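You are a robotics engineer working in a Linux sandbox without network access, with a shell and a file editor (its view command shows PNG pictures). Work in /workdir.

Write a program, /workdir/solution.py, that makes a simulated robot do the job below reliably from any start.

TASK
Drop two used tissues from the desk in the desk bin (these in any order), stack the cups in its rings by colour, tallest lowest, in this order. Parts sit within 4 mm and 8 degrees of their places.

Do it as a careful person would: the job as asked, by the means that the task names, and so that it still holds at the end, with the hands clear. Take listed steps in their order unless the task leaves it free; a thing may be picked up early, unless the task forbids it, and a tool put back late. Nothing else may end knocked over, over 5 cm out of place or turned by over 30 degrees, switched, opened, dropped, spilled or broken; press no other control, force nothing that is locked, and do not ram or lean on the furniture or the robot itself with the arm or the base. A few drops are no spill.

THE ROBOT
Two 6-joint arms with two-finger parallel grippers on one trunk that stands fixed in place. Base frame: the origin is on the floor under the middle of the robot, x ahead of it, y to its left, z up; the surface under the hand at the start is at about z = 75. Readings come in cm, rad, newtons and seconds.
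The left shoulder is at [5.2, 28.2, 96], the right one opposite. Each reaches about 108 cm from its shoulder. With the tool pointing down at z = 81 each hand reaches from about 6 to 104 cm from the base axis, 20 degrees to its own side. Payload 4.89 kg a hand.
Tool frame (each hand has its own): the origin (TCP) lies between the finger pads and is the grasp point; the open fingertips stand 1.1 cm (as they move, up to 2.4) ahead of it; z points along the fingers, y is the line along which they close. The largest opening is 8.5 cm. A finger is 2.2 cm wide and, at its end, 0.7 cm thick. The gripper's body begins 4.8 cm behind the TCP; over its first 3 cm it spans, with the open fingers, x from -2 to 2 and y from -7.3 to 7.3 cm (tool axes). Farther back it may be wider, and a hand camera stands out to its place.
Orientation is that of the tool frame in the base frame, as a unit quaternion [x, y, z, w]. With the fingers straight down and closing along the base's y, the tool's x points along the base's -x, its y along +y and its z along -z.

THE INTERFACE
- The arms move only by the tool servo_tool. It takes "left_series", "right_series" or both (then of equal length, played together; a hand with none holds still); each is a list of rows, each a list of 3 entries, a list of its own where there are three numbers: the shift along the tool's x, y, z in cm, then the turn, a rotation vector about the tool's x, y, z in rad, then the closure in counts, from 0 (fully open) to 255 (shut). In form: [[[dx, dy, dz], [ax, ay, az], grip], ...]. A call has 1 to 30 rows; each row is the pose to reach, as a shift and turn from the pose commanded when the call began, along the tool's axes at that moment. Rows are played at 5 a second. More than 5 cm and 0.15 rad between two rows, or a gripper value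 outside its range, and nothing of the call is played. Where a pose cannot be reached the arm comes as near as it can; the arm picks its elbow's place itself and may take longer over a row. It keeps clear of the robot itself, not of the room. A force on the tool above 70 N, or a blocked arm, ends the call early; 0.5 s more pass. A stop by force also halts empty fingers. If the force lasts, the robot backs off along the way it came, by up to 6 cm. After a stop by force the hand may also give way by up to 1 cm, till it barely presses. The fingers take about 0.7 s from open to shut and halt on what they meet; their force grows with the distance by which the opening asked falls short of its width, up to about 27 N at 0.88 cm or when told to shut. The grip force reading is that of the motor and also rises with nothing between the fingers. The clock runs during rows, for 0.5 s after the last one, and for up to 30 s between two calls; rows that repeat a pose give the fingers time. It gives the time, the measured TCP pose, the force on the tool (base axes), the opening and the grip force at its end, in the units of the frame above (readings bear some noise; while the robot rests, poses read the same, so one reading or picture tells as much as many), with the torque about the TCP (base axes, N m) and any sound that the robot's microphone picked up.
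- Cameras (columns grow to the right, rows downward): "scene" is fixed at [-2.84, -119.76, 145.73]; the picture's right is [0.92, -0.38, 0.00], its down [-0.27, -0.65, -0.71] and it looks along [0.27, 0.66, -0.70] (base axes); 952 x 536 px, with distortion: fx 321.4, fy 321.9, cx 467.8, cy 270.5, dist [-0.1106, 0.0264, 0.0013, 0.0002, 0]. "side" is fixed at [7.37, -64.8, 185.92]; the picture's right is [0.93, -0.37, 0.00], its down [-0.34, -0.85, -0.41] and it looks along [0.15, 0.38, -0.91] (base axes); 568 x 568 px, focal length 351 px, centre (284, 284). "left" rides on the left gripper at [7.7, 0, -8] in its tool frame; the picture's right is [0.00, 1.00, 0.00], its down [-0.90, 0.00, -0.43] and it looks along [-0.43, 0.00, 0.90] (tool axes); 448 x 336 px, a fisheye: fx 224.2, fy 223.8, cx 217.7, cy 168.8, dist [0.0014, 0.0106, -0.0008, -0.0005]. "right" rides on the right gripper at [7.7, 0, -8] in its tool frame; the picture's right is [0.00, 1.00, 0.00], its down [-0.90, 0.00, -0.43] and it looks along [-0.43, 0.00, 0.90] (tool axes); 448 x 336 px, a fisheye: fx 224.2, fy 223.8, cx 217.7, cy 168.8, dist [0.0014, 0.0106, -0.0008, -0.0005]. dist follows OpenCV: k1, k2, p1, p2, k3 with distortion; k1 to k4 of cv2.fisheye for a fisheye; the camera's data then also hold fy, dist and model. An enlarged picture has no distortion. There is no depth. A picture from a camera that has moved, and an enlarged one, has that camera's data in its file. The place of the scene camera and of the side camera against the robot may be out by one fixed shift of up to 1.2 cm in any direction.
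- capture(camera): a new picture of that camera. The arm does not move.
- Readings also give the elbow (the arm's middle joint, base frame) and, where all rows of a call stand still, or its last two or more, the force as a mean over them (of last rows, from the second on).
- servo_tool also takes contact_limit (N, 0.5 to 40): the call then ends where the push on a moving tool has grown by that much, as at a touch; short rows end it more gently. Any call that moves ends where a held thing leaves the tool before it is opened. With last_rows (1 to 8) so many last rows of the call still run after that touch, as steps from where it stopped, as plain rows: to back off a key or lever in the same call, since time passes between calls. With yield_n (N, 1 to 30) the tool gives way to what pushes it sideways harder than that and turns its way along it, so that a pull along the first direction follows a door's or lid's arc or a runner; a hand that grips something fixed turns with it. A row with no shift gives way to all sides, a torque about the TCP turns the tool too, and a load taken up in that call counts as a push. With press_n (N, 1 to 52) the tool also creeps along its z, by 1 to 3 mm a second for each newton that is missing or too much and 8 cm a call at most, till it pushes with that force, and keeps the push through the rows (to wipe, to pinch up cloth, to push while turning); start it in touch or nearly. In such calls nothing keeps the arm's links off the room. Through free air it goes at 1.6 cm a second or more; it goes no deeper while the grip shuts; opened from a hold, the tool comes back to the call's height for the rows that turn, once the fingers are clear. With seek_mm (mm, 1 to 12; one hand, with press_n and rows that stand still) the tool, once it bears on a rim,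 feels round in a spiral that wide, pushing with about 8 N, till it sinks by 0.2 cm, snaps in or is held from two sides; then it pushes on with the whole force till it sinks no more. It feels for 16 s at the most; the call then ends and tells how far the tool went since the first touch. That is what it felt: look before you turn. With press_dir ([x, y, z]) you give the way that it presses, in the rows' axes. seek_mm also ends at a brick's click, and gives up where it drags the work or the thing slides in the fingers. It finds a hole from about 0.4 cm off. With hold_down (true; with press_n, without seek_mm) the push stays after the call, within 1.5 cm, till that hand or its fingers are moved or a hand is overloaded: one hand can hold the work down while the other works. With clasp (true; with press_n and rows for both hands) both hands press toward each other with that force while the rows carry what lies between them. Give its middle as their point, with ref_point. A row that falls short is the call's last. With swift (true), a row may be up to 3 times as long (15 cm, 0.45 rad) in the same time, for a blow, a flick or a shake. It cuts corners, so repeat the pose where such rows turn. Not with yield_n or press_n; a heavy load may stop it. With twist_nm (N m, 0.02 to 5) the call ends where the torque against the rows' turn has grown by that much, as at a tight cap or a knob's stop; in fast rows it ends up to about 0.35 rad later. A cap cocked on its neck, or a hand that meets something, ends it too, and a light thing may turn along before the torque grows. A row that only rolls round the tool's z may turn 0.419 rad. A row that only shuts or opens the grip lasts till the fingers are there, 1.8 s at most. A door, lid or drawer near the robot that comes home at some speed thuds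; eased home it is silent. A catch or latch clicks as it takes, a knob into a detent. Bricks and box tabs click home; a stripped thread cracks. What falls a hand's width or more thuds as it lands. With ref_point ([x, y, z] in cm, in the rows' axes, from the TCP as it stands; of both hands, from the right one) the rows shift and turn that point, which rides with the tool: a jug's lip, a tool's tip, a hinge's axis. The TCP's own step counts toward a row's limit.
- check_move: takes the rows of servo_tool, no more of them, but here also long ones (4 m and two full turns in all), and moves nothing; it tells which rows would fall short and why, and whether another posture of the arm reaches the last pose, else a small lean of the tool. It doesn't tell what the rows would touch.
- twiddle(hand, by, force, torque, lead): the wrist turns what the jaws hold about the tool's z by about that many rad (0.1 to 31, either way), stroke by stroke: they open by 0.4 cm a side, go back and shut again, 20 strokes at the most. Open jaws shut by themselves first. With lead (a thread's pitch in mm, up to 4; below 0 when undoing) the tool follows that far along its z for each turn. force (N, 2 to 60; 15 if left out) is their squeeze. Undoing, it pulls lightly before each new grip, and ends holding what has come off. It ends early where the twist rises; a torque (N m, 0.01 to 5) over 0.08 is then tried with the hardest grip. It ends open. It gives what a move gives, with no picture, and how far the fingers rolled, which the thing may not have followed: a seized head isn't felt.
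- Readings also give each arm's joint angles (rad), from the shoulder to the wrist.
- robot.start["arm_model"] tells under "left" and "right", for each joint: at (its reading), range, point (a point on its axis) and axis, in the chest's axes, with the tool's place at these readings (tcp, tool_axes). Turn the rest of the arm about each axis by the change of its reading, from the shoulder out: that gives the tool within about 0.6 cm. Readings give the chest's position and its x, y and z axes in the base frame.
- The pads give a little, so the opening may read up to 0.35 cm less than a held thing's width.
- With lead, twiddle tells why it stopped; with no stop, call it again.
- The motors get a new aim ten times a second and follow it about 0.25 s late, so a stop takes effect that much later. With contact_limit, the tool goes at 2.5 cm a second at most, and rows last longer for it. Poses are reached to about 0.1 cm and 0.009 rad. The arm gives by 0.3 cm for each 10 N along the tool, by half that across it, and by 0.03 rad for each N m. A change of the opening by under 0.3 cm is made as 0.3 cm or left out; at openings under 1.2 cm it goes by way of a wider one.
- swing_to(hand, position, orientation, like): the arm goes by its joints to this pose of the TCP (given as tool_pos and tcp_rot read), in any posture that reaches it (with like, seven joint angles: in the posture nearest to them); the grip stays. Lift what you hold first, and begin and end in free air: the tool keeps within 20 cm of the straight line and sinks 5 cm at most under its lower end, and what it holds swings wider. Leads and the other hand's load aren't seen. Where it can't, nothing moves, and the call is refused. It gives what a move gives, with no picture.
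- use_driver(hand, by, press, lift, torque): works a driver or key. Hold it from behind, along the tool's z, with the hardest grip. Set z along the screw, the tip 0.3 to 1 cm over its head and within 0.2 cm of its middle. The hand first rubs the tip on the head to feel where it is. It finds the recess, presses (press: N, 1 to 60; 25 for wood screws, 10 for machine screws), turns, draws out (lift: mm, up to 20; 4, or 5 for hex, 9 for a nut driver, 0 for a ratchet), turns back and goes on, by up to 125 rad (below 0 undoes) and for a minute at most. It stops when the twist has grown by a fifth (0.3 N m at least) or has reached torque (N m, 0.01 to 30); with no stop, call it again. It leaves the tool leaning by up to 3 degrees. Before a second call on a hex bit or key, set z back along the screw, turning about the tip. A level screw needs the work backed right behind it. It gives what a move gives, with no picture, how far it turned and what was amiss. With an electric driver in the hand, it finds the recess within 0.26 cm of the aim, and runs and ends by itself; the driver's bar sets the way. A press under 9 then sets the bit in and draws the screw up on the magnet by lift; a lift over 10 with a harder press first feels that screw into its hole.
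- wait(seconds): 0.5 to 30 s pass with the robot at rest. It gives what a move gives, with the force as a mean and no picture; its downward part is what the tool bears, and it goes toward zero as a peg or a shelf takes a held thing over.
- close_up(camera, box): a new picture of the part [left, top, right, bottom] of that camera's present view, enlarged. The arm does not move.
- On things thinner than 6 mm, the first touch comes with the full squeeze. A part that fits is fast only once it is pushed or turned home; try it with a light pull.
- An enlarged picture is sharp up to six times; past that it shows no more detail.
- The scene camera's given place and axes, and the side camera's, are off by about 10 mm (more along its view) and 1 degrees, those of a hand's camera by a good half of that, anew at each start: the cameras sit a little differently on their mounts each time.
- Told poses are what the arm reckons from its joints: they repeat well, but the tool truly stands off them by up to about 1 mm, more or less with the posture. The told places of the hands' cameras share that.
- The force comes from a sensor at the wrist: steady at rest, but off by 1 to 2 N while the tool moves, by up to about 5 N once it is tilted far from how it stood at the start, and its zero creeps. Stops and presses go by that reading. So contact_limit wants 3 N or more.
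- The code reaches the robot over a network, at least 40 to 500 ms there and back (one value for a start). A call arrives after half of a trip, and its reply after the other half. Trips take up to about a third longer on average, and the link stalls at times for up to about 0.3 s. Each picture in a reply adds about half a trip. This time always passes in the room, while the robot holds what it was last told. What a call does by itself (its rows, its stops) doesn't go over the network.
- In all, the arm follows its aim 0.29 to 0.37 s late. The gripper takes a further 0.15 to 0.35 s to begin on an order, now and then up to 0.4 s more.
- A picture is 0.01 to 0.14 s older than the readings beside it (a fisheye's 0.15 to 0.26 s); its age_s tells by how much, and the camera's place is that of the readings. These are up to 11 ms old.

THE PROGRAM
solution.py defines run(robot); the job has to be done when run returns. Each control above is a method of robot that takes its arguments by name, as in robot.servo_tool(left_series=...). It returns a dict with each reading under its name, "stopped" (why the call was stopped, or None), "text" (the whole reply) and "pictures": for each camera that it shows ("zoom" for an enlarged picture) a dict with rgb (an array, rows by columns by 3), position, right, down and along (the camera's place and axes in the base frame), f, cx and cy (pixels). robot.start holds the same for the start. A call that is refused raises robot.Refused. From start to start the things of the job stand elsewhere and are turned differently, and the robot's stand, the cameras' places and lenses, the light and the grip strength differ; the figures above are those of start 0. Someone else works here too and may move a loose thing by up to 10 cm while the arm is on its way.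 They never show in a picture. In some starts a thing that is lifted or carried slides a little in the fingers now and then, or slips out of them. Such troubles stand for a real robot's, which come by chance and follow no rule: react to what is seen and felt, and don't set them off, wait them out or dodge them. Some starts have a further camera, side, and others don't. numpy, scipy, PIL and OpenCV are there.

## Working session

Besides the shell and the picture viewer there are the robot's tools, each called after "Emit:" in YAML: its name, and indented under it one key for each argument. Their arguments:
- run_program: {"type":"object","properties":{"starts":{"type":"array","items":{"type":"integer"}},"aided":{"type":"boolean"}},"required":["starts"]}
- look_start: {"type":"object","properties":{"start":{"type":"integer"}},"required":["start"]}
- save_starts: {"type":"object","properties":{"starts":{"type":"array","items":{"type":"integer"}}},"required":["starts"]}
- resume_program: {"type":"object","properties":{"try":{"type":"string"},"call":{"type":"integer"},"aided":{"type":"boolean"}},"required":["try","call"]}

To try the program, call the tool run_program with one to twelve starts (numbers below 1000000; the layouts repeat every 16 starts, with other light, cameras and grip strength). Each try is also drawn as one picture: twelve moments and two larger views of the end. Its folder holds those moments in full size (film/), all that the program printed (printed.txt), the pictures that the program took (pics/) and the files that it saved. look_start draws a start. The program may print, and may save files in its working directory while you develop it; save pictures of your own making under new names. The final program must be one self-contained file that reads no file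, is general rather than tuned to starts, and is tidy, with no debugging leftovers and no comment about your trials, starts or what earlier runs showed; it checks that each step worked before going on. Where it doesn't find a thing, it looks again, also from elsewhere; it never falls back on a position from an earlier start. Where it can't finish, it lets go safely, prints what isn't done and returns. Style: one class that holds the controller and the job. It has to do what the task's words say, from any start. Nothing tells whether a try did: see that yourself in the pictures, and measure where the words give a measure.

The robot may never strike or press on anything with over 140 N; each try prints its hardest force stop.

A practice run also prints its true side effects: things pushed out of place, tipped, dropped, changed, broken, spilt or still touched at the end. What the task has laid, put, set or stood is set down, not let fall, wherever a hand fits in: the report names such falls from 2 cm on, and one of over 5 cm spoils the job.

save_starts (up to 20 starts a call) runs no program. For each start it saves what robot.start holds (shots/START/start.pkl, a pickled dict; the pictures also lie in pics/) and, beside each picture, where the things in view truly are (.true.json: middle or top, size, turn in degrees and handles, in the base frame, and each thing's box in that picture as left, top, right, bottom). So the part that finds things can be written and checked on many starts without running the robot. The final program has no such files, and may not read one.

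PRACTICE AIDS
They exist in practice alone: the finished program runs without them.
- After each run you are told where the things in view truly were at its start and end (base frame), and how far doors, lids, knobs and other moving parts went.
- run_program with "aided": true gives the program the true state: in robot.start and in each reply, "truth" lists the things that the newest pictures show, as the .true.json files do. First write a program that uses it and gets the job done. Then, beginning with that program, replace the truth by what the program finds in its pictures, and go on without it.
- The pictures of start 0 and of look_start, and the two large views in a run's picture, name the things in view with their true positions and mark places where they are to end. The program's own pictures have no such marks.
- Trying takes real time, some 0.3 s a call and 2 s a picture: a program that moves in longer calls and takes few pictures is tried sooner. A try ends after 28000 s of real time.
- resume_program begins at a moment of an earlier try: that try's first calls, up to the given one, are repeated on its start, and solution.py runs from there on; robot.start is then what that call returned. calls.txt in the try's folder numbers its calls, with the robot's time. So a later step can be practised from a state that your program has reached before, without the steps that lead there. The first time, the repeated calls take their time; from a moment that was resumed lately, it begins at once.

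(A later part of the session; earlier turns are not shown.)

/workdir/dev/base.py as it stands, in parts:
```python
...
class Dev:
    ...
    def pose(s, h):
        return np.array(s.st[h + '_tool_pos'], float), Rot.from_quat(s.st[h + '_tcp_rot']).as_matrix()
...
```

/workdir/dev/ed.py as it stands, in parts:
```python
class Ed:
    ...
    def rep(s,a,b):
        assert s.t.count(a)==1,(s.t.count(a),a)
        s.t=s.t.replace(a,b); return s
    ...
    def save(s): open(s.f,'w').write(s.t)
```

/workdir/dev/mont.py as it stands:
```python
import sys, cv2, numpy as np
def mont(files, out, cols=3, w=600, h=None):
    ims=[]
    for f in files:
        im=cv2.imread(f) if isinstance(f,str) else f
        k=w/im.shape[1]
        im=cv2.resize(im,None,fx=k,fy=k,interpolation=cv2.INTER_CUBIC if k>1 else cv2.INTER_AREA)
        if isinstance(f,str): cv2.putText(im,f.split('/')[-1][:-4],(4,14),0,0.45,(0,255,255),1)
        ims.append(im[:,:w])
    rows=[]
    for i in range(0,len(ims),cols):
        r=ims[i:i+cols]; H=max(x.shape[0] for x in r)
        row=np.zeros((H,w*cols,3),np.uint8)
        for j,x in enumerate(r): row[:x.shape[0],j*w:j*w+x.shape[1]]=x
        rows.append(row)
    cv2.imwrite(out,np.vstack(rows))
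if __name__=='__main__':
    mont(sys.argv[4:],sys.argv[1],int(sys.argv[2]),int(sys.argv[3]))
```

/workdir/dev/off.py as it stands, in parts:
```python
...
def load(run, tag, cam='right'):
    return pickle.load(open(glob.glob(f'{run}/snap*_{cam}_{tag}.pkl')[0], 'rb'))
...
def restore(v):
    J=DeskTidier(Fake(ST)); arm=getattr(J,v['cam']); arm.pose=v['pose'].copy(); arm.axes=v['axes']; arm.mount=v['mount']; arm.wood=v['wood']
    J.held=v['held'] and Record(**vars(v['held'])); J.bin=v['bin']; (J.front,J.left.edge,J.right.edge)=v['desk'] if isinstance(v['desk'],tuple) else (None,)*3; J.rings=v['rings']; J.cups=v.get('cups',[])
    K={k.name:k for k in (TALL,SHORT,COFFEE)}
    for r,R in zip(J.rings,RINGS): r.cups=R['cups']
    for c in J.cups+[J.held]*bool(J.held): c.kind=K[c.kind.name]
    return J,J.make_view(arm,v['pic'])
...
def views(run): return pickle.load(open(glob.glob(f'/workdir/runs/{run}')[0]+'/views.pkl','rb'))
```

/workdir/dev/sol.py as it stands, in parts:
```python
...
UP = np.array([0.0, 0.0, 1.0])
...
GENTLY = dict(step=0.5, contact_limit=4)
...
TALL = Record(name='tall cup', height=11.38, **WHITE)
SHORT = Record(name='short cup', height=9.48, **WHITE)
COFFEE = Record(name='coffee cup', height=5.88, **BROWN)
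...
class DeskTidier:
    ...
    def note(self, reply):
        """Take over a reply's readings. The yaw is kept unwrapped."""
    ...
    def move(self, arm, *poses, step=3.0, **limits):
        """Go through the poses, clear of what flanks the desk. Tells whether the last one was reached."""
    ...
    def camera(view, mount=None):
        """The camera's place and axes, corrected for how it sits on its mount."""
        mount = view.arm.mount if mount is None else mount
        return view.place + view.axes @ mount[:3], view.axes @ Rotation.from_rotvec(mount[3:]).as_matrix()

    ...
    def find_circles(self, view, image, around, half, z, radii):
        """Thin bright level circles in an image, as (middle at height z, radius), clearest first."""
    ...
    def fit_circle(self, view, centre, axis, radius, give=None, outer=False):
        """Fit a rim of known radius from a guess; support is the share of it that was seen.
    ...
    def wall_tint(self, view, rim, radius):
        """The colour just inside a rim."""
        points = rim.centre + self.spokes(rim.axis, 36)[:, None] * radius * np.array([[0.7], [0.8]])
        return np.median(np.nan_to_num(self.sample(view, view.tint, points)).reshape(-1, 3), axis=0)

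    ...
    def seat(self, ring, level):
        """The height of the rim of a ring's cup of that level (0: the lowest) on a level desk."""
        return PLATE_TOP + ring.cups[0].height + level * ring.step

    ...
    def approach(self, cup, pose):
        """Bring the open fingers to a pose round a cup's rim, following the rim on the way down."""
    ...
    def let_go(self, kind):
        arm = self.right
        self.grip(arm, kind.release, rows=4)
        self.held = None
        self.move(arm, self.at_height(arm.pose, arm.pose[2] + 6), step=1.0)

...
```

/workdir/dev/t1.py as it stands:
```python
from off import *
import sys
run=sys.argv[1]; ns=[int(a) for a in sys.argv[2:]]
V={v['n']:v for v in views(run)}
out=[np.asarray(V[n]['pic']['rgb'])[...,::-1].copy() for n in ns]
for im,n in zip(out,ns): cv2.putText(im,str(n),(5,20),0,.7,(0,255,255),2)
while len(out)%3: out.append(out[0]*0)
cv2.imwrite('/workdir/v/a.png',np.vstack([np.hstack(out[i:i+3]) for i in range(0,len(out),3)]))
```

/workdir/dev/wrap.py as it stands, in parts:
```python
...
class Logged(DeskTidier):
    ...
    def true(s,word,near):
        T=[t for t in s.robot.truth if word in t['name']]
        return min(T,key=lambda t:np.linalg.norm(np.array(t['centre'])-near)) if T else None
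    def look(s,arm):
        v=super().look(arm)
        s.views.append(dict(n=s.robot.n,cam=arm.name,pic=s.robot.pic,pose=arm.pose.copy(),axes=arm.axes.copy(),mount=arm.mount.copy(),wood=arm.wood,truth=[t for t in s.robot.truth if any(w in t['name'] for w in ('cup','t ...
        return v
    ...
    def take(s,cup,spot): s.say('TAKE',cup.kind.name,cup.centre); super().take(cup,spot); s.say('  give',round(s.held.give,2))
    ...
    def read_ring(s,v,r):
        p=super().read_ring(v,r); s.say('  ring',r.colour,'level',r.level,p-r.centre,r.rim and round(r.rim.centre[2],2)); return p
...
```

View /workdir/v/a.png

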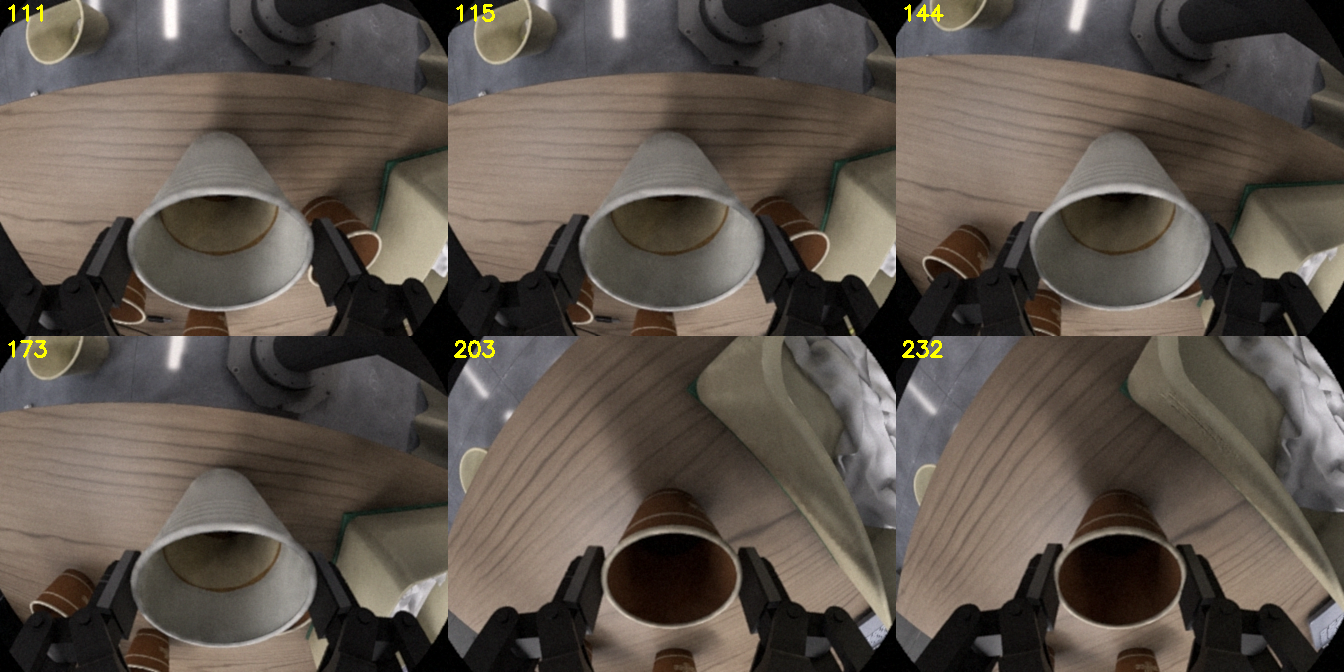

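```bash
cd /workdir; cat > solution.py <<'E'
def run(robot):
    def show(tag, r): print(tag, r['t'], r['right_opening'], r['right_finger_force'], r['stopped'], [l[:200] for l in r['text'].split('\n') if not l.startswith(('t:','left_','right_','chest','truth'))])
    for c in (28,39,50):
        show(c, robot.servo_tool(right_series=[[[0,0,0],[0,0,0],c]]*2))
    for k in range(3): show('w', robot.wait(seconds=0.5))
    for k in range(3): show(50, robot.servo_tool(right_series=[[[0,0,0],[0,0,0],50]]*2))
E
```

```text
(no output)
```

Emit:
resume_program:
  try: "015_start28"
  call: 111

```text
start 28: the program ran to its end; ended at 207 s after 9 calls; force stops 0; side effects: cup short is still touched; picture: runs/016_start28/film.png
truly, at the start (base frame, cm): used tissue middle [39.0, 49.4, 76.1], its own corners [[33.3, 53.0, 79.3], [33.0, 42.5, 75.2], [46.3, 43.8, 78.4], [46.3, 57.1, 75.0]], 75% lying open; desk bin middle [37.4, 4.2, 79.6], turned 101.0 degrees; used tissue middle [37.9, 31.3, 76.1], its own corners [[29.7, 39.1, 75.0], [33.8, 29.2, 77.0], [44.5, 24.6, 78.5], [42.5, 34.7, 78.3]], 69% lying open; tall used paper cup middle [47.8, -19.1, 80.8], turned -100.0 degrees; short used paper cup middle [30.8, -27.6, 79.8], turned -108.0 degrees; used coffee cup middle [36.3, -18.0, 78.0], turned -89.0 degrees; used coffee cup middle [52.0, -29.4, 78.0], turned -67.0 degrees; used coffee cup middle [43.2, -37.9, 78.0], turned -90.0 degrees; bottle cap middle [75.5, -28.7, 94.0], turned -90.0 degrees; drinking bottle middle [75.5, -28.5, 84.5], turned -90.0 degrees; large notebook middle [62.5, 27.1, 75.2], turned -118.0 degrees; large notebook cover middle [63.7, 27.3, 75.5], turned to -0.0 degrees (shut 0.0, open 175.0); charging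 plug middle [56.5, -36.9, 75.4], turned 90.0 degrees; wipes lid middle [77.2, 52.0, 82.5], turned to 170.0 degrees (shut 0.0, open 150.0); wet wipe middle [77.8, 46.1, 80.4], its own corners [[71.5, 41.7, 80.3], [70.8, 48.7, 80.7], [84.2, 50.1, 80.7], [84.9, 43.1, 80.3]], 36% lying open; sticky note middle [65.0, -59.0, 106.0], turned 180.0 degrees
truly, at the end (base frame, cm): used tissue middle [37.5, -1.8, 77.3], its own corners [[29.4, 4.5, 76.2], [33.0, -3.1, 76.5], [40.5, -7.8, 78.5], [43.2, 2.4, 79.4]], 49% lying open; desk bin middle [37.4, 4.2, 79.6], turned 101.0 degrees; used tissue middle [38.3, 1.6, 78.6], its own corners [[34.0, -0.3, 79.5], [36.2, -4.2, 79.0], [44.5, -1.1, 81.1], [44.1, 8.4, 78.2]], 44% lying open; tall used paper cup middle [30.2, 14.0, 81.6], turned -150.0 degrees; short used paper cup middle [30.8, -27.5, 79.8], turned -107.0 degrees; used coffee cup middle [36.3, -18.0, 78.0], turned -89.0 degrees; used coffee cup middle [52.0, -29.4, 78.0], turned -67.0 degrees; used coffee cup middle [43.2, -37.9, 78.0], turned -90.0 degrees; charging plug middle [56.5, -36.9, 75.4], turned 90.0 degrees; drinking bottle middle [75.5, -28.5, 84.5], turned -90.0 degrees
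truly, parts that move: large notebook cover turns from 0 (shut) to 175 (open) degrees: -0 at the start, -0 to -0 on the way, -0 at the end; wipes lid turns from 0 (shut) to 150 (open) degrees: 170 at the start, 170 to 170 on the way, 170 at the end; earbud case lid turns from 0 (shut) to 105 (open) degrees: -0 at the start, -0 to -0 on the way, -0 at the end; ctrl key slides from 0 (shut) to 1 (open) mm: -0 at the start, -0 to -0 on the way, -0 at the end; small notebook cover turns from 0 (shut) to 175 (open) degrees: -0 at the start, -0 to -0 on the way, -0 at the end; click pad slides from 0 (shut) to 1 (open) mm: -0 at the start, -0 to -0 on the way, -0 at the end; back arrow key slides from 0 (shut) to 1 (open) mm: -0 at the start, -0 to -0 on the way, -0 at the end; space key slides from 0 (shut) to 1 (open) mm: -0 at the start, -0 to -0 on the way, -0 at the end
28 197.2 7.58 0.0 None ["right joints allow a turn about the tool's z of: [2.967, -2.967]"]
39 198.3 7.25 0.5 None ["right joints allow a turn about the tool's z of: [2.967, -2.967]"]
50 200.2 7.18 1.7 stopped in row 2 (right hand): the held thing left the tool; the commanded pose is now the measured one ["right joints allow a turn about the tool's z of: [2.967, -2.967]", 'stopped in row 2 (right hand): the held thing left the tool; the commanded pose is now the measured one']
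w 201.3 6.85 1.5 None []
w 202.4 6.85 1.5 None []
w 203.5 6.85 1.3 None []
50 204.6 6.85 1.2 None ["right joints allow a turn about the tool's z of: [2.967, -2.967]"]
50 205.6 6.85 1.5 None ["right joints allow a turn about the tool's z of: [2.967, -2.967]"]
50 206.7 6.85 1.1 None ["right joints allow a turn about the tool's z of: [2.967, -2.967]"]
```

```bash
cd /workdir; cat > solution.py <<'E'
def run(robot):
    def s(r): return f"{r.get('right_opening')}/{r.get('right_finger_force')}"+('!' if r.get('stopped') else '')
    def g(c,n=2): return s(robot.servo_tool(right_series=[[[0,0,0],[0,0,0],c]]*n))
    for seq in [(28,39,50)]*5+[(28,50)]*3+[(24,37,50)]*3+[(50,)]*2:
        out=[g(c) for c in seq]+['|']+[s(robot.capture(camera='right')) for k in range(1)]+['|']+[s(robot.wait(seconds=.5)) for k in range(2)]+['|',g(50)]
        print(seq,*out)
        g(0,4)
E
```

```text
(no output)
```

Emit:
resume_program:
  try: "015_start28"
  call: 111

```text
start 28: the program ran to its end; ended at 316 s after 97 calls; force stops 0; side effects: none; picture: runs/017_start28/film.png
truly, at the start (base frame, cm): used tissue middle [39.0, 49.4, 76.1], its own corners [[33.3, 53.0, 79.3], [33.0, 42.5, 75.2], [46.3, 43.8, 78.4], [46.3, 57.1, 75.0]], 75% lying open; desk bin middle [37.4, 4.2, 79.6], turned 101.0 degrees; used tissue middle [37.9, 31.3, 76.1], its own corners [[29.7, 39.1, 75.0], [33.8, 29.2, 77.0], [44.5, 24.6, 78.5], [42.5, 34.7, 78.3]], 69% lying open; tall used paper cup middle [47.8, -19.1, 80.8], turned -100.0 degrees; short used paper cup middle [30.8, -27.6, 79.8], turned -108.0 degrees; used coffee cup middle [36.3, -18.0, 78.0], turned -89.0 degrees; used coffee cup middle [52.0, -29.4, 78.0], turned -67.0 degrees; used coffee cup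 middle [43.2, -37.9, 78.0], turned -90.0 degrees; bottle cap middle [75.5, -28.7, 94.0], turned -90.0 degrees; drinking bottle middle [75.5, -28.5, 84.5], turned -90.0 degrees; large notebook middle [62.5, 27.1, 75.2], turned -118.0 degrees; large notebook cover middle [63.7, 27.3, 75.5], turned to -0.0 degrees (shut 0.0, open 175.0); charging plug middle [56.5, -36.9, 75.4], turned 90.0 degrees; wipes lid middle [77.2, 52.0, 82.5], turned to 170.0 degrees (shut 0.0, open 150.0); wet wipe middle [77.8, 46.1, 80.4], its own corners [[71.5, 41.7, 80.3], [70.8, 48.7, 80.7], [84.2, 50.1, 80.7], [84.9, 43.1, 80.3]], 36% lying open; sticky note middle [65.0, -59.0, 106.0], turned 180.0 degrees
truly, at the end (base frame, cm): used tissue middle [37.5, -1.8, 77.3], its own corners [[29.4, 4.5, 76.2], [33.0, -3.1, 76.5], [40.5, -7.8, 78.5], [43.2, 2.4, 79.4]], 49% lying open; desk bin middle [37.4, 4.2, 79.6], turned 101.0 degrees; used tissue middle [38.3, 1.6, 78.6], its own corners [[34.0, -0.3, 79.5], [36.2, -4.2, 79.0], [44.5, -1.1, 81.1], [44.1, 8.4, 78.2]], 44% lying open; tall used paper cup middle [30.2, 14.0, 81.6], turned -150.0 degrees; short used paper cup middle [30.8, -27.4, 79.8], turned -103.0 degrees; used coffee cup middle [36.3, -18.0, 78.0], turned -89.0 degrees; used coffee cup middle [52.0, -29.4, 78.0], turned -67.0 degrees; used coffee cup middle [43.2, -37.9, 78.0], turned -90.0 degrees; charging plug middle [56.5, -36.9, 75.4], turned 90.0 degrees; drinking bottle middle [75.5, -28.5, 84.5], turned -90.0 degrees
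truly, parts that move: large notebook cover turns from 0 (shut) to 175 (open) degrees: -0 at the start, -0 to -0 on the way, -0 at the end; wipes lid turns from 0 (shut) to 150 (open) degrees: 170 at the start, 170 to 170 on the way, 170 at the end
(28, 39, 50) 7.58/0.0 7.25/1.2 7.18/1.4! | None/None | 6.85/1.4 6.85/1.5 | 6.85/1.3
(28, 39, 50) 7.62/0.1 7.25/0.4 7.84/0.0! | None/None | 7.18/0.2 6.96/1.1 | 6.96/0.6
(28, 39, 50) 7.62/0.0 7.25/0.2 7.03/1.9! | None/None | 6.96/1.7 6.96/0.3 | 6.92/0.8
(28, 39, 50) 7.62/0.0 7.25/0.6 6.62/14.4! | None/None | 6.92/0.7 6.92/0.6 | 6.92/0.8
(28, 39, 50) 7.58/0.2 7.25/1.0 6.96/0.9! | None/None | 6.92/0.4 6.92/1.0 | 6.92/0.4
(28, 50) 7.58/0.0 6.92/1.7 | None/None | 6.88/0.7 6.88/1.0 | 6.88/0.8
(28, 50) 7.62/0.1 6.96/0.8! | None/None | 6.92/0.9 6.92/0.2 | 6.92/0.7
(28, 50) 7.58/0.2 6.88/1.6 | None/None | 6.88/1.2 6.88/0.5 | 6.88/1.4
(24, 37, 50) 7.73/0.1 7.33/0.1 6.88/0.4! | None/None | 6.88/0.6 6.88/0.3 | 6.88/0.6
(24, 37, 50) 7.73/0.2 7.33/0.1 6.96/1.1! | None/None | 6.92/0.8 6.92/0.7 | 6.92/0.7
(24, 37, 50) 7.73/0.1 7.33/0.0 6.88/1.0 | None/None | 6.88/0.6 6.88/0.6 | 6.88/1.0
(50,) 6.96/1.4! | None/None | 6.92/1.3 6.92/1.1 | 6.92/1.0
(50,) 6.99/0.7! | None/None | 6.96/1.3 6.92/1.0 | 6.88/1.7
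```

```bash
cd /workdir; cat > solution.py <<'E'
def run(robot):
    def s(r): return f"{r.get('right_opening')}/{r.get('right_finger_force')}"+('!' if r.get('stopped') else '')
    def g(c,n=2): return s(robot.servo_tool(right_series=[[[0,0,0],[0,0,0],c]]*n))
    white=robot.start.get('right_opening',8.5)>8 and robot.start['t']<300
    seqs=[(28,50),(24,37,50),(50,),(28,39,50),(30,42,54)]*3 if white else [(66,88),(62,75,88),(66,77,88),(68,80,92)]*3
    res={}
    for seq in seqs:
        out=[g(c) for c in seq][-1:]+[s(robot.wait(seconds=.5)) for k in range(2)]
        res.setdefault(seq,[]).append(' '.join(out))
        g(0 if white else 30,4)
    for k,v in res.items(): print(k,*v,sep=' | ')
E
```

```text
(no output)
```

Emit:
resume_program:
  try: "015_start28"
  call: 111

```text
start 28: the program ran to its end; ended at 315 s after 81 calls; force stops 0; side effects: none; picture: runs/018_start28/film.png
truly, at the start (base frame, cm): used tissue middle [39.0, 49.4, 76.1], its own corners [[33.3, 53.0, 79.3], [33.0, 42.5, 75.2], [46.3, 43.8, 78.4], [46.3, 57.1, 75.0]], 75% lying open; desk bin middle [37.4, 4.2, 79.6], turned 101.0 degrees; used tissue middle [37.9, 31.3, 76.1], its own corners [[29.7, 39.1, 75.0], [33.8, 29.2, 77.0], [44.5, 24.6, 78.5], [42.5, 34.7, 78.3]], 69% lying open; tall used paper cup middle [47.8, -19.1, 80.8], turned -100.0 degrees; short used paper cup middle [30.8, -27.6, 79.8], turned -108.0 degrees; used coffee cup middle [36.3, -18.0, 78.0], turned -89.0 degrees; used coffee cup middle [52.0, -29.4, 78.0], turned -67.0 degrees; used coffee cup middle [43.2, -37.9, 78.0], turned -90.0 degrees; bottle cap middle [75.5, -28.7, 94.0], turned -90.0 degrees; drinking bottle middle [75.5, -28.5, 84.5], turned -90.0 degrees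; large notebook middle [62.5, 27.1, 75.2], turned -118.0 degrees; large notebook cover middle [63.7, 27.3, 75.5], turned to -0.0 degrees (shut 0.0, open 175.0); charging plug middle [56.5, -36.9, 75.4], turned 90.0 degrees; wipes lid middle [77.2, 52.0, 82.5], turned to 170.0 degrees (shut 0.0, open 150.0); wet wipe middle [77.8, 46.1, 80.4], its own corners [[71.5, 41.7, 80.3], [70.8, 48.7, 80.7], [84.2, 50.1, 80.7], [84.9, 43.1, 80.3]], 36% lying open; sticky note middle [65.0, -59.0, 106.0], turned 180.0 degrees
truly, at the end (base frame, cm): used tissue middle [37.5, -1.8, 77.3], its own corners [[29.4, 4.5, 76.2], [33.0, -3.1, 76.5], [40.5, -7.8, 78.5], [43.2, 2.4, 79.4]], 49% lying open; desk bin middle [37.4, 4.2, 79.6], turned 101.0 degrees; used tissue middle [38.3, 1.6, 78.6], its own corners [[34.0, -0.3, 79.5], [36.2, -4.2, 79.0], [44.5, -1.1, 81.1], [44.1, 8.4, 78.2]], 44% lying open; tall used paper cup middle [30.2, 14.0, 81.6], turned -150.0 degrees; short used paper cup middle [30.7, -27.4, 79.8], turned -103.0 degrees; used coffee cup middle [36.3, -18.0, 78.0], turned -89.0 degrees; used coffee cup middle [52.0, -29.4, 78.0], turned -67.0 degrees; used coffee cup middle [43.2, -37.9, 78.0], turned -90.0 degrees; charging plug middle [56.5, -36.9, 75.4], turned 90.0 degrees; drinking bottle middle [75.5, -28.5, 84.5], turned -90.0 degrees
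truly, parts that move: large notebook cover turns from 0 (shut) to 175 (open) degrees: -0 at the start, -0 to -0 on the way, -0 at the end; wipes lid turns from 0 (shut) to 150 (open) degrees: 170 at the start, 170 to 170 on the way, 170 at the end
(28, 50) | 6.73/2.5 6.73/2.3 6.73/1.7 | 6.88/1.4 6.88/1.2 6.88/0.9 | 6.96/1.1! 6.92/1.3 6.88/1.4
(24, 37, 50) | 7.47/2.4! 6.77/2.2 6.77/1.6 | 7.25/2.4! 7.22/0.0 6.88/0.3 | 6.73/1.6 6.73/1.1 6.73/1.1
(50,) | 7.81/0.1! 6.73/0.1 6.85/1.9 | 6.99/1.6! 7.77/0.4 6.88/0.9 | 7.51/2.3! 6.81/1.6 6.81/1.3
(28, 39, 50) | 6.92/1.6! 6.88/0.3 6.88/1.1 | 6.92/0.9! 6.88/0.8 6.88/0.6 | 6.73/1.7 6.73/1.1 6.73/1.3
(30, 42, 54) | 7.03/0.0! 7.55/2.0 6.59/0.0 | 6.22/8.0! 6.77/0.9 6.77/1.5 | 6.77/1.4! 6.77/1.8 6.77/1.4
```

Emit:
resume_program:
  try: "015_start28"
  call: 199

```text
start 28: the program ran to its end; ended at 432 s after 69 calls; force stops 0; side effects: none; picture: runs/019_start28/film.png
truly, at the start (base frame, cm): used tissue middle [39.0, 49.4, 76.1], its own corners [[33.3, 53.0, 79.3], [33.0, 42.5, 75.2], [46.3, 43.8, 78.4], [46.3, 57.1, 75.0]], 75% lying open; desk bin middle [37.4, 4.2, 79.6], turned 101.0 degrees; used tissue middle [37.9, 31.3, 76.1], its own corners [[29.7, 39.1, 75.0], [33.8, 29.2, 77.0], [44.5, 24.6, 78.5], [42.5, 34.7, 78.3]], 69% lying open; tall used paper cup middle [47.8, -19.1, 80.8], turned -100.0 degrees; short used paper cup middle [30.8, -27.6, 79.8], turned -108.0 degrees; used coffee cup middle [36.3, -18.0, 78.0], turned -89.0 degrees; used coffee cup middle [52.0, -29.4, 78.0], turned -67.0 degrees; used coffee cup middle [43.2, -37.9, 78.0], turned -90.0 degrees; bottle cap middle [75.5, -28.7, 94.0], turned -90.0 degrees; drinking bottle middle [75.5, -28.5, 84.5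], turned -90.0 degrees; large notebook middle [62.5, 27.1, 75.2], turned -118.0 degrees; large notebook cover middle [63.7, 27.3, 75.5], turned to -0.0 degrees (shut 0.0, open 175.0); charging plug middle [56.5, -36.9, 75.4], turned 90.0 degrees; wipes lid middle [77.2, 52.0, 82.5], turned to 170.0 degrees (shut 0.0, open 150.0); wet wipe middle [77.8, 46.1, 80.4], its own corners [[71.5, 41.7, 80.3], [70.8, 48.7, 80.7], [84.2, 50.1, 80.7], [84.9, 43.1, 80.3]], 36% lying open; sticky note middle [65.0, -59.0, 106.0], turned 180.0 degrees
truly, at the end (base frame, cm): used tissue middle [37.5, -1.8, 77.3], its own corners [[29.4, 4.5, 76.2], [33.0, -3.1, 76.5], [40.5, -7.8, 78.5], [43.2, 2.4, 79.4]], 49% lying open; desk bin middle [37.4, 4.2, 79.6], turned 101.0 degrees; used tissue middle [38.3, 1.6, 78.6], its own corners [[34.0, -0.3, 79.5], [36.2, -4.2, 79.0], [44.5, -1.1, 81.1], [44.1, 8.4, 78.2]], 44% lying open; tall used paper cup middle [30.3, 14.2, 81.6], turned -149.0 degrees; short used paper cup middle [30.3, 14.2, 85.1], turned -104.0 degrees; used coffee cup middle [36.2, -17.9, 78.0], turned -94.0 degrees; used coffee cup middle [52.0, -29.4, 78.0], turned -67.0 degrees; used coffee cup middle [43.2, -37.9, 78.0], turned -90.0 degrees; charging plug middle [56.5, -36.9, 75.4], turned 90.0 degrees; drinking bottle middle [75.5, -28.5, 84.5], turned -90.0 degrees; forward arrow key middle [77.1, -7.0, 76.6], slid to -0.0 (shut 0.0, open 0.1); bottle cap middle [75.5, -28.7, 94.0], turned -90.0 degrees; down arrow key middle [77.1, -5.1, 76.6], slid to -0.0 (shut 0.0, open 0.1); up arrow key middle [77.1, -3.3, 76.6], slid to -0.0 (shut 0.0, open 0.1); click pad middle [71.8, 7.3, 76.6], slid to -0.0 (shut 0.0, open 0.1); back arrow key middle [77.0,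 -1.3, 76.6], slid to -0.0 (shut 0.0, open 0.1)
truly, parts that move: large notebook cover turns from 0 (shut) to 175 (open) degrees: -0 at the start, -0 to -0 on the way, -0 at the end; wipes lid turns from 0 (shut) to 150 (open) degrees: 170 at the start, 170 to 170 on the way, 170 at the end; click pad slides from 0 (shut) to 1 (open) mm: -0 at the start, -0 to -0 on the way, -0 at the end; lock key slides from 0 (shut) to 1 (open) mm: -0 at the start, -0 to -0 on the way, -0 at the end; alt key slides from 0 (shut) to 1 (open) mm: -0 at the start, -0 to -0 on the way, -0 at the end; fn key slides from 0 (shut) to 1 (open) mm: -0 at the start, -0 to -0 on the way, -0 at the end; ctrl key slides from 0 (shut) to 1 (open) mm: -0 at the start, -0 to -0 on the way, -0 at the end; space key slides from 0 (shut) to 1 (open) mm: -0 at the start, -0 to -0 on the way, -0 at the end
(66, 88) | 5.44/3.5 5.44/2.8 5.44/2.4 | 5.44/3.0 5.4/2.6 5.4/2.5 | 5.59/1.3 5.59/1.2 5.55/1.2
(62, 75, 88) | 5.7/1.0! 5.7/1.0 5.7/1.0 | 5.62/1.2 5.62/1.1 5.62/1.2 | 5.33/13.6 5.62/0.6 5.62/1.2
(66, 77, 88) | 5.7/4.0! 5.96/0.0 6.51/0.0 | 5.74/2.4! 6.55/0.5 5.62/1.4 | 5.62/0.4! 5.62/0.9 5.62/0.9
(68, 80, 92) | 5.81/5.9! 5.74/0.0 5.07/11.1 | 5.62/2.5! 5.48/2.2 5.48/1.8 | 6.07/1.8! 5.22/0.2 5.22/13.3
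```

```bash
cd /workdir; cat > solution.py <<'E'
def run(robot):
    def g(c,n=2): return robot.servo_tool(right_series=[[[0,0,0],[0,0,0],c]]*n)
    white=robot.start['t']<300
    seqs=[(28,50),(24,50),(31,50),(28,46),(28,55),(28,39,50)]*8 if white else [(66,88),(62,88),(69,88),(66,84),(66,93),(66,77,88)]*8
    res={}
    for seq in seqs:
        R=[g(c) for c in seq][-1:]+[robot.wait(seconds=.5)]
        aim=8.52-seq[-1]/29.8
        res.setdefault(seq,[]).append(''.join('X' if abs(r['right_opening']-aim)>.25 or r['right_finger_force']>6 else '!' if r['stopped'] else '.' for r in R))
        g(0 if white else 30,4)
    for k,v in res.items(): print(k,*v)
E
```

```text
(no output)
```

Emit:
resume_program:
  try: "015_start28"
  call: 111

```text
start 28: the program ran to its end; ended at 508 s after 200 calls; force stops 0; side effects: none; picture: runs/020_start28/film.png
truly, at the start (base frame, cm): used tissue middle [39.0, 49.4, 76.1], its own corners [[33.3, 53.0, 79.3], [33.0, 42.5, 75.2], [46.3, 43.8, 78.4], [46.3, 57.1, 75.0]], 75% lying open; desk bin middle [37.4, 4.2, 79.6], turned 101.0 degrees; used tissue middle [37.9, 31.3, 76.1], its own corners [[29.7, 39.1, 75.0], [33.8, 29.2, 77.0], [44.5, 24.6, 78.5], [42.5, 34.7, 78.3]], 69% lying open; tall used paper cup middle [47.8, -19.1, 80.8], turned -100.0 degrees; short used paper cup middle [30.8, -27.6, 79.8], turned -108.0 degrees; used coffee cup middle [36.3, -18.0, 78.0], turned -89.0 degrees; used coffee cup middle [52.0, -29.4, 78.0], turned -67.0 degrees; used coffee cup middle [43.2, -37.9, 78.0], turned -90.0 degrees; bottle cap middle [75.5, -28.7, 94.0], turned -90.0 degrees; drinking bottle middle [75.5, -28.5, 84.5], turned -90.0 degrees; large notebook middle [62.5, 27.1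, 75.2], turned -118.0 degrees; large notebook cover middle [63.7, 27.3, 75.5], turned to -0.0 degrees (shut 0.0, open 175.0); charging plug middle [56.5, -36.9, 75.4], turned 90.0 degrees; wipes lid middle [77.2, 52.0, 82.5], turned to 170.0 degrees (shut 0.0, open 150.0); wet wipe middle [77.8, 46.1, 80.4], its own corners [[71.5, 41.7, 80.3], [70.8, 48.7, 80.7], [84.2, 50.1, 80.7], [84.9, 43.1, 80.3]], 36% lying open; sticky note middle [65.0, -59.0, 106.0], turned 180.0 degrees
truly, at the end (base frame, cm): used tissue middle [37.5, -1.8, 77.3], its own corners [[29.4, 4.5, 76.2], [33.0, -3.1, 76.5], [40.5, -7.8, 78.5], [43.2, 2.4, 79.4]], 49% lying open; desk bin middle [37.4, 4.2, 79.6], turned 101.0 degrees; used tissue middle [38.3, 1.6, 78.6], its own corners [[34.0, -0.3, 79.5], [36.2, -4.2, 79.0], [44.5, -1.1, 81.1], [44.1, 8.4, 78.2]], 44% lying open; tall used paper cup middle [30.2, 14.0, 81.6], turned -150.0 degrees; short used paper cup middle [30.6, -27.6, 79.8], turned -102.0 degrees; used coffee cup middle [36.3, -18.0, 78.0], turned -89.0 degrees; used coffee cup middle [52.0, -29.4, 78.0], turned -67.0 degrees; used coffee cup middle [43.2, -37.9, 78.0], turned -90.0 degrees; charging plug middle [56.5, -36.9, 75.4], turned 90.0 degrees; drinking bottle middle [75.5, -28.5, 84.5], turned -90.0 degrees
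truly, parts that move: large notebook cover turns from 0 (shut) to 175 (open) degrees: -0 at the start, -0 to -0 on the way, -0 at the end; wipes lid turns from 0 (shut) to 150 (open) degrees: 170 at the start, 170 to 170 on the way, 170 at the end
(28, 50) .. !. .. X. .. .. .. !.
(24, 50) !. !. !. !. !. .. !. !.
(31, 50) .. .. !. .. !. !. !. !.
(28, 46) !. !. !. !. .. .. !. !.
(28, 55) .. .. .. !. .. .. !X !.
(28, 39, 50) !. X. X. .. X. .. X. X.
```

Emit:
resume_program:
  try: "015_start28"
  call: 199

```text
start 28: the program ran to its end; ended at 641 s after 200 calls; force stops 0; side effects: none; picture: runs/021_start28/film.png
truly, at the start (base frame, cm): used tissue middle [39.0, 49.4, 76.1], its own corners [[33.3, 53.0, 79.3], [33.0, 42.5, 75.2], [46.3, 43.8, 78.4], [46.3, 57.1, 75.0]], 75% lying open; desk bin middle [37.4, 4.2, 79.6], turned 101.0 degrees; used tissue middle [37.9, 31.3, 76.1], its own corners [[29.7, 39.1, 75.0], [33.8, 29.2, 77.0], [44.5, 24.6, 78.5], [42.5, 34.7, 78.3]], 69% lying open; tall used paper cup middle [47.8, -19.1, 80.8], turned -100.0 degrees; short used paper cup middle [30.8, -27.6, 79.8], turned -108.0 degrees; used coffee cup middle [36.3, -18.0, 78.0], turned -89.0 degrees; used coffee cup middle [52.0, -29.4, 78.0], turned -67.0 degrees; used coffee cup middle [43.2, -37.9, 78.0], turned -90.0 degrees; bottle cap middle [75.5, -28.7, 94.0], turned -90.0 degrees; drinking bottle middle [75.5, -28.5, 84.5], turned -90.0 degrees; large notebook middle [62.5, 27.1, 75.2], turned -118.0 degrees; large notebook cover middle [63.7, 27.3, 75.5], turned to -0.0 degrees (shut 0.0, open 175.0); charging plug middle [56.5, -36.9, 75.4], turned 90.0 degrees; wipes lid middle [77.2, 52.0, 82.5], turned to 170.0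 degrees (shut 0.0, open 150.0); wet wipe middle [77.8, 46.1, 80.4], its own corners [[71.5, 41.7, 80.3], [70.8, 48.7, 80.7], [84.2, 50.1, 80.7], [84.9, 43.1, 80.3]], 36% lying open; sticky note middle [65.0, -59.0, 106.0], turned 180.0 degrees
truly, at the end (base frame, cm): used tissue middle [37.5, -1.8, 77.3], its own corners [[29.4, 4.5, 76.2], [33.0, -3.1, 76.5], [40.5, -7.8, 78.5], [43.2, 2.4, 79.4]], 49% lying open; desk bin middle [37.4, 4.2, 79.6], turned 101.0 degrees; used tissue middle [38.3, 1.6, 78.6], its own corners [[34.0, -0.3, 79.5], [36.2, -4.2, 79.0], [44.5, -1.1, 81.1], [44.1, 8.4, 78.2]], 44% lying open; tall used paper cup middle [30.3, 14.2, 81.6], turned -149.0 degrees; short used paper cup middle [30.3, 14.2, 85.1], turned -104.0 degrees; used coffee cup middle [36.1, -17.7, 78.0], turned -94.0 degrees; used coffee cup middle [52.0, -29.4, 78.0], turned -67.0 degrees; used coffee cup middle [43.2, -37.9, 78.0], turned -90.0 degrees; charging plug middle [56.5, -36.9, 75.4], turned 90.0 degrees; drinking bottle middle [75.5, -28.5, 84.5], turned -90.0 degrees; forward arrow key middle [77.1, -7.0, 76.6], slid to -0.0 (shut 0.0, open 0.1); bottle cap middle [75.5, -28.7, 94.0], turned -90.0 degrees; down arrow key middle [77.1, -5.1, 76.6], slid to -0.0 (shut 0.0, open 0.1); up arrow key middle [77.1, -3.3, 76.6], slid to -0.0 (shut 0.0, open 0.1); click pad middle [71.8, 7.3, 76.6], slid to -0.0 (shut 0.0, open 0.1); back arrow key middle [77.0, -1.3, 76.6], slid to -0.0 (shut 0.0, open 0.1)
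truly, parts that move: large notebook cover turns from 0 (shut) to 175 (open) degrees: -0 at the start, -0 to -0 on the way, -0 at the end; wipes lid turns from 0 (shut) to 150 (open) degrees: 170 at the start, 170 to 170 on the way, 170 at the end; forward arrow key slides from 0 (shut) to 1 (open) mm: -0 at the start, -0 to -0 on the way, -0 at the end; down arrow key slides from 0 (shut) to 1 (open) mm: -0 at the start, -0 to -0 on the way, -0 at the end; up arrow key slides from 0 (shut) to 1 (open) mm: -0 at the start, -0 to -0 on the way, -0 at the end; click pad slides from 0 (shut) to 1 (open) mm: -0 at the start, -0 to -0 on the way, -0 at the end; back arrow key slides from 0 (shut) to 1 (open) mm: -0 at the start, -0 to -0 on the way, -0 at the end
(66, 88) .. .. !. !X !X X. !X !.
(62, 88) !. !. .. .. .. X. !X ..
(69, 88) .. XX X. !X !. .. .. !X
(66, 84) !. .. .. .. .. .. .. ..
(66, 93) XX .. .. !. .. .. !X ..
(66, 77, 88) XX !. X. .. X. !. X. X.
```

```bash
cd /workdir; ls start0 start0/pics; python3 - <<'E'
import json,glob
for f in glob.glob('/workdir/shots/0/pics/*scene*true.json'):
    T=json.load(open(f))
    T=T if isinstance(T,list) else T.get('things',T)
    for t in T:
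        if any(w in t['name'] for w in ('cup','bin','ring','place')): print({k:v for k,v in t.items() if k not in('box',)})
E
```

```text
start0:
pics

start0/pics:
000_left.json
000_left.png
000_right.json
000_right.png
000_scene.json
000_scene.png
000_side.json
000_side.png
{'name': 'desk bin', 'centre': [52.6, 1.0, 79.6], 'size': [29.8, 20.0, 9.3], 'yaw': -31.0, 'tilt': 0, 'foot_top_z': [75.0, 84.3]}
{'name': 'tall used paper cup', 'centre': [55.5, -23.9, 80.8], 'size': [7.4, 7.4, 11.5], 'yaw': -91.0, 'tilt': 0, 'foot_top_z': [75.0, 86.5]}
{'name': 'short used paper cup', 'centre': [37.5, -33.0, 79.8], 'size': [7.4, 7.4, 9.6], 'yaw': 73.0, 'tilt': 0, 'foot_top_z': [75.0, 84.6]}
{'name': 'used coffee cup', 'centre': [38.4, -23.0, 78.0], 'size': [6.1, 6.1, 6.0], 'yaw': -104.0, 'tilt': 0, 'foot_top_z': [75.0, 81.0]}
{'name': 'used coffee cup', 'centre': [52.4, -33.2, 78.0], 'size': [6.1, 6.1, 6.0], 'yaw': -74.0, 'tilt': 0, 'foot_top_z': [75.0, 81.0]}
{'name': 'used coffee cup', 'centre': [43.9, -43.4, 78.0], 'size': [6.1, 6.1, 6.0], 'yaw': -116.0, 'tilt': 0, 'foot_top_z': [75.0, 81.0]}
```

View /workdir/start0/pics/000_side.png

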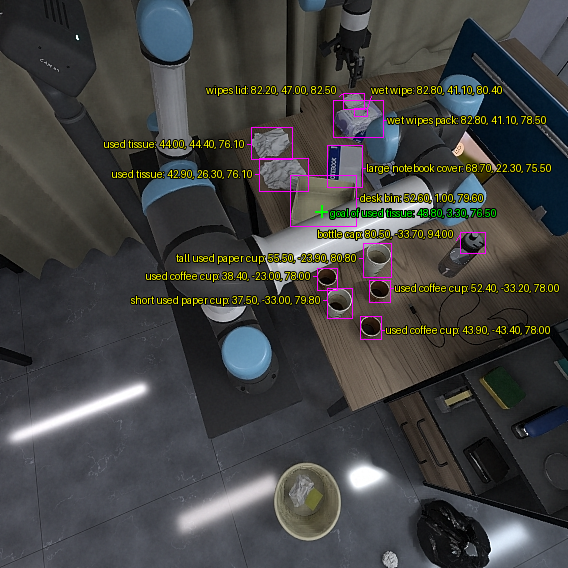

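```bash
cd /workdir/dev; cat > t2.py <<'E'
from off import *
V={v['n']:v for v in views('015_start29')}
for n in (127,134,176):
    J,view=restore(V[n]); ring=J.rings[0]; kind=TALL
    print([(t['name'][:5],t['centre'],t.get('tilt')) for t in V[n]['truth'] if 'paper' in t['name']])
    low,high=J.seat(ring,0)-1,J.seat(ring,1)+1.5
    place, z = J.camera(view)[0], (low + high) / 2
    small, large = (kind.radius * (place[2] - z) / (place[2] - end) for end in (low, high))
    for middle,radius in J.find_circles(view, view.rgb[..., 1:].mean(2), ring.centre, 2.5, z,np.arange(small, min(large, 4.7) + 0.06, 0.12)):
        guess = place + (middle - place) * kind.radius / radius
        rim=J.fit_circle(view,guess,UP,kind.radius); r2=J.fit_circle(view,guess,UP,kind.radius,0.0)
        print(n,guess,rim and (rim.centre,rim.support,J.wall_tint(view,rim,3.7)), r2 and (r2.centre,r2.axis,r2.support))
E
python3 t2.py; python3 t1.py 015_start29 122 127 176
```

```text
[('tall ', [58.1, 20.1, 81.9], 1), ('short', [58.1, 20.1, 85.8], 1)]
127 [58.19 20.09 86.18] None None
[('tall ', [58.1, 20.1, 81.9], 1), ('short', [58.1, 20.1, 85.8], 1)]
134 [58.17 20.06 86.18] None None
[('tall ', [58.1, 20.1, 81.9], 1), ('short', [58.1, 20.1, 85.8], 1)]
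176 [58.21 20.06 90.07] (array([58.23, 20.08, 90.51]), np.float64(1.0), array([-0.1 , -0.01,  4.68], dtype=float32)) (array([58.16, 20.04, 90.55]), array([-0.1 , -0.04,  0.99]), np.float64(0.9861111111111112))
```

View /workdir/v/a.png

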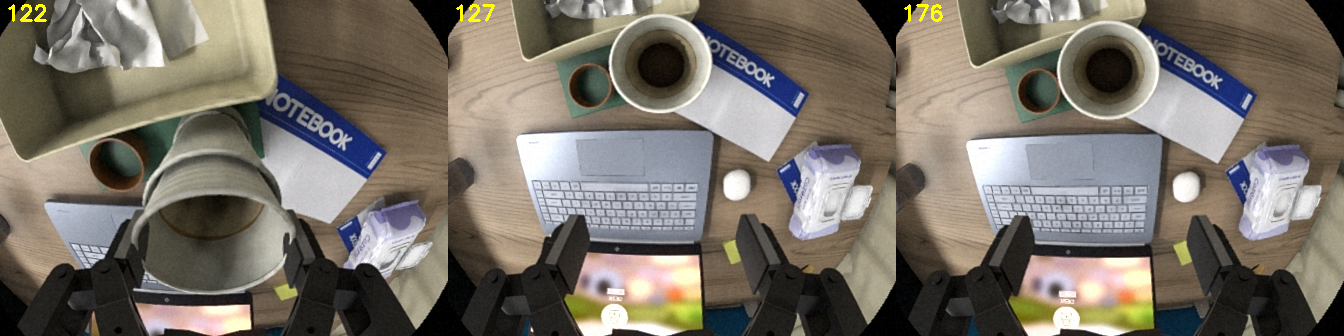

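```bash
cd /workdir/dev; cat > t2.py <<'E'
from off import *
import sys
for run in sys.argv[1:]:
  last=None; print(run)
  for v in views(run):
    T=[t for t in v['truth'] if 'paper' in t['name']]
    if len(T)==2 and np.linalg.norm(np.subtract(T[0]['centre'],T[1]['centre'])[:2])<1:
        s=[(t['centre'],t['yaw'],t.get('tilt')) for t in T]
        if s!=last: print(v['n'],v['by'],s,'d',round(s[1][0][2]-s[0][0][2],1),round((s[1][1]-s[0][1]+11.25)%22.5-11.25,1))
        last=s
E
python3 t2.py 015_start29 015_start31 015_start30 015_start27; grep -h "  pose" ../runs/015_start29/log.txt | tail -6
```

```text
015_start29
119 ['carry'] [([58.3, 20.3, 81.9], 67.0, 1), ([57.9, 20.2, 95.7], 170.0, 6)] d 13.8 -9.5
122 ['set_down'] [([58.1, 20.2, 81.9], 67.0, 1), ([58.1, 20.1, 85.8], 170.0, 1)] d 3.9 -9.5
127 ['inspect'] [([58.1, 20.1, 81.9], 67.0, 1), ([58.1, 20.1, 85.8], 170.0, 1)] d 3.9 -9.5
200 ['set_down'] [([58.2, 20.1, 81.9], 67.0, 1), ([58.1, 20.1, 85.9], 170.0, 1)] d 4.0 -9.5
205 ['inspect'] [([58.1, 20.1, 81.9], 67.0, 1), ([58.1, 20.1, 85.9], 170.0, 1)] d 4.0 -9.5
226 ['set_down'] [([58.2, 20.1, 81.9], 67.0, 1), ([58.1, 20.1, 86.0], 171.0, 1)] d 4.1 -8.5
231 ['inspect'] [([58.1, 20.1, 81.9], 67.0, 1), ([58.1, 20.1, 86.0], 171.0, 1)] d 4.1 -8.5
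253 ['set_down'] [([58.2, 20.1, 81.9], 67.0, 1), ([58.1, 20.1, 86.0], 171.0, 1)] d 4.1 -8.5
258 ['inspect'] [([58.2, 20.1, 81.9], 67.0, 1), ([58.1, 20.1, 86.1], 171.0, 1)] d 4.2 -8.5
015_start31
122 ['set_down'] [([39.8, 0.6, 81.6], 26.0, 1), ([39.7, 0.4, 85.5], 142.0, 1)] d 3.9 3.5
127 ['inspect'] [([40.0, 0.6, 81.6], 27.0, 0), ([40.0, 0.6, 85.4], 144.0, 1)] d 3.8 4.5
154 ['inspect'] [([40.0, 0.6, 81.6], 27.0, 0), ([40.0, 0.6, 85.4], 143.0, 1)] d 3.8 3.5
177 ['set_down'] [([40.0, 0.6, 81.6], 27.0, 0), ([40.0, 0.6, 85.5], 143.0, 1)] d 3.9 3.5
204 ['set_down'] [([40.0, 0.6, 81.6], 27.0, 0), ([40.0, 0.6, 85.5], 142.0, 1)] d 3.9 2.5
015_start30
122 ['carry'] [([36.6, 24.4, 81.6], 153.0, 0), ([36.6, 23.9, 95.0], 58.0, 9)] d 13.4 -5.0
125 ['set_down'] [([36.5, 24.5, 81.6], 152.0, 0), ([36.5, 24.5, 85.4], 59.0, 1)] d 3.8 -3.0
130 ['inspect'] [([36.5, 24.5, 81.6], 151.0, 0), ([36.5, 24.5, 85.3], 59.0, 1)] d 3.7 -2.0
182 ['set_down'] [([36.5, 24.5, 81.6], 151.0, 0), ([36.5, 24.5, 85.4], 60.0, 1)] d 3.8 -1.0
015_start27
166 ['set_down'] [([52.8, -10.9, 81.6], -104.0, 1), ([52.7, -10.9, 85.3], -170.0, 1)] d 3.7 1.5
171 ['inspect'] [([52.9, -10.9, 81.6], -103.0, 0), ([52.9, -10.9, 85.2], -170.0, 1)] d 3.6 0.5
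198 ['inspect'] [([52.9, -10.9, 81.6], -103.0, 0), ([52.9, -10.9, 85.2], -171.0, 1)] d 3.6 -0.5
219 ['set_down'] [([52.9, -10.9, 81.6], -103.0, 0), ([52.9, -10.9, 85.3], -171.0, 1)] d 3.7 -0.5
#181 t325   pose [35.8 -8.7 81.1] [11.  0.  0.] gap 1.7
#194 t345   pose [60.9 10.5 81.9] [-16.  -1.   1.] gap 0.39
#208 t375   pose [ 51.7 -23.8  81.3] [2. 0. 0.] gap 7.06
#221 t393   pose [60.8 10.5 84.5] [-28.  -0.   0.] gap 0.95
#234 t421   pose [ 41.  -34.5  81.4] [-2.  0.  0.] gap 26.46
#247 t439   pose [60.9 10.5 87. ] [-22.  -0.   0.] gap 0.95
```

```bash
cd /workdir; cat >> dev/wrap.py <<'E'

def resumed(robot, run, n, cls=Logged):
    V=[v for v in pickle.load(open(f'/workdir/runs/{run}/views.pkl','rb')) if v['n']<=n]
    J=cls(robot); v=V[-1]
    for w in V:
        a=getattr(J,w['cam']); a.mount=w['mount']; a.wood=w['wood']
    a=getattr(J,v['cam']); a.pose=v['pose'].copy(); J.note(robot.start)
    J.held=v['held']; J.bin=v['bin']; (J.front,J.left.edge,J.right.edge)=v['desk']; J.cups=v['cups']
    K={k.name:k for k in (TALL,SHORT,COFFEE)}
    for r,o in zip(J.rings,v['rings']): r.centre,r.level,r.rim=o.centre,o.level,o.rim
    for c in J.cups+[J.held]*bool(J.held): c.kind=K[c.kind.name]
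    J.calibrated=J.measured=v['cam']=='right'
    return J
E
python3 - <<'E'
import sys; sys.path.insert(0,'/workdir/dev')
from ed import Ed
e=Ed()
e.rep('''        score = np.max(scores, 0)
        peaks = (score == cv2.dilate(score, np.ones((15, 15)))) & (score > 0.35)
        peaks &= (abs(points[..., :2] - around[:2]) <= half).all(axis=2)
        order = np.argsort(-score[peaks])[:12]
        return list(zip(points[peaks][order], np.take(radii, np.argmax(scores, 0)[peaks][order])))
''','''        scores = np.array(scores) * (abs(points[..., :2] - around[:2]) <= half).all(axis=2)
        peaks = (scores == maximum_filter(scores, (7, 15, 15))) & (scores > 0.35)
        return [(points[i, j], radii[k]) for k, i, j in np.argwhere(peaks)[np.argsort(-scores[peaks])[:16]]]
''')
e.rep('from scipy.ndimage import gaussian_filter1d','from scipy.ndimage import gaussian_filter1d, maximum_filter')
e.rep('squeeze=(28, 39, 50)','squeeze=(28, 50)').rep('squeeze=(66, 77, 88)','squeeze=(66, 85)')
e.save()
E
cat dev/ed.py | head -20; cd dev; cat > t3.py <<'E'
from off import *
V={v['n']:v for v in views('015_start29')}
for n in (127,134,141,176):
    J,view=restore(V[n]); ring=J.rings[0]; t=time.time(); print(J.read_ring(view,ring),ring.level,ring.rim.centre,time.time()-t)
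E
python3 t3.py
cat > ../solution.py <<'E'
import sys; sys.path.insert(0,'/workdir/dev')
from wrap import *
def run(robot):
    J=resumed(robot,'015_start29',127); arm=J.right; ring=J.rings[0]
    def tr(tag):
        v=J.look(arm); T=[t for t in J.robot.truth if 'paper' in t['name']]
        print(tag,[(t['centre'],t['yaw']) for t in T],'d',round(T[1]['centre'][2]-T[0]['centre'][2],1),round((T[1]['yaw']-T[0]['yaw']+11.25)%22.5-11.25,1),arm.opening); return v
    J.read_ring(tr('start'),ring)
    cup=Record(kind=SHORT,centre=ring.rim.centre,axis=UP); pose=np.r_[cup.centre-.7*UP,0,0,0]
    J.approach(cup,pose); J.take(cup,(0,0)); tr('taken'); p=arm.pose.copy()
    J.move(arm,p+[0,0,1.2,0,0,0],step=.5); tr('lifted')
    J.robot.wait(seconds=3); tr('waited')
    J.move(arm,p+[0,0,1.2,.2,0,0],step=.5); tr('turned')
    J.move(arm,p+[0,0,-.6,.2,0,0],**GENTLY); tr('lowered')
    J.let_go(SHORT); tr('free'); J.robot.wait(seconds=30); tr('later')
E
```

```text
class Ed:
    def __init__(s,f='/workdir/dev/sol.py'): s.f=f; s.t=open(f).read()
    def rep(s,a,b):
        assert s.t.count(a)==1,(s.t.count(a),a)
        s.t=s.t.replace(a,b); return s
    def method(s,name,new):
        import re
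        m=re.search(r'(    @staticmethod\n)?    def '+name+r'\(.*?(?=\n\n    (def |@|# ---)|\n\n\ndef )',s.t,re.S); assert m,name
        s.t=s.t[:m.start()]+new.strip('\n')+s.t[m.end():] if new.strip() else s.t[:m.start()]+s.t[m.end()+2:]
        return s
    def save(s): open(s.f,'w').write(s.t)
[58.26 20.07] 2 [58.26 20.07 90.51] 0.03884744644165039
[58.27 20.06] 2 [58.27 20.06 90.52] 0.048185110092163086
[58.24 20.07] 2 [58.24 20.07 90.52] 0.04574012756347656
[58.23 20.08] 2 [58.23 20.08 90.51] 0.03444480895996094
```

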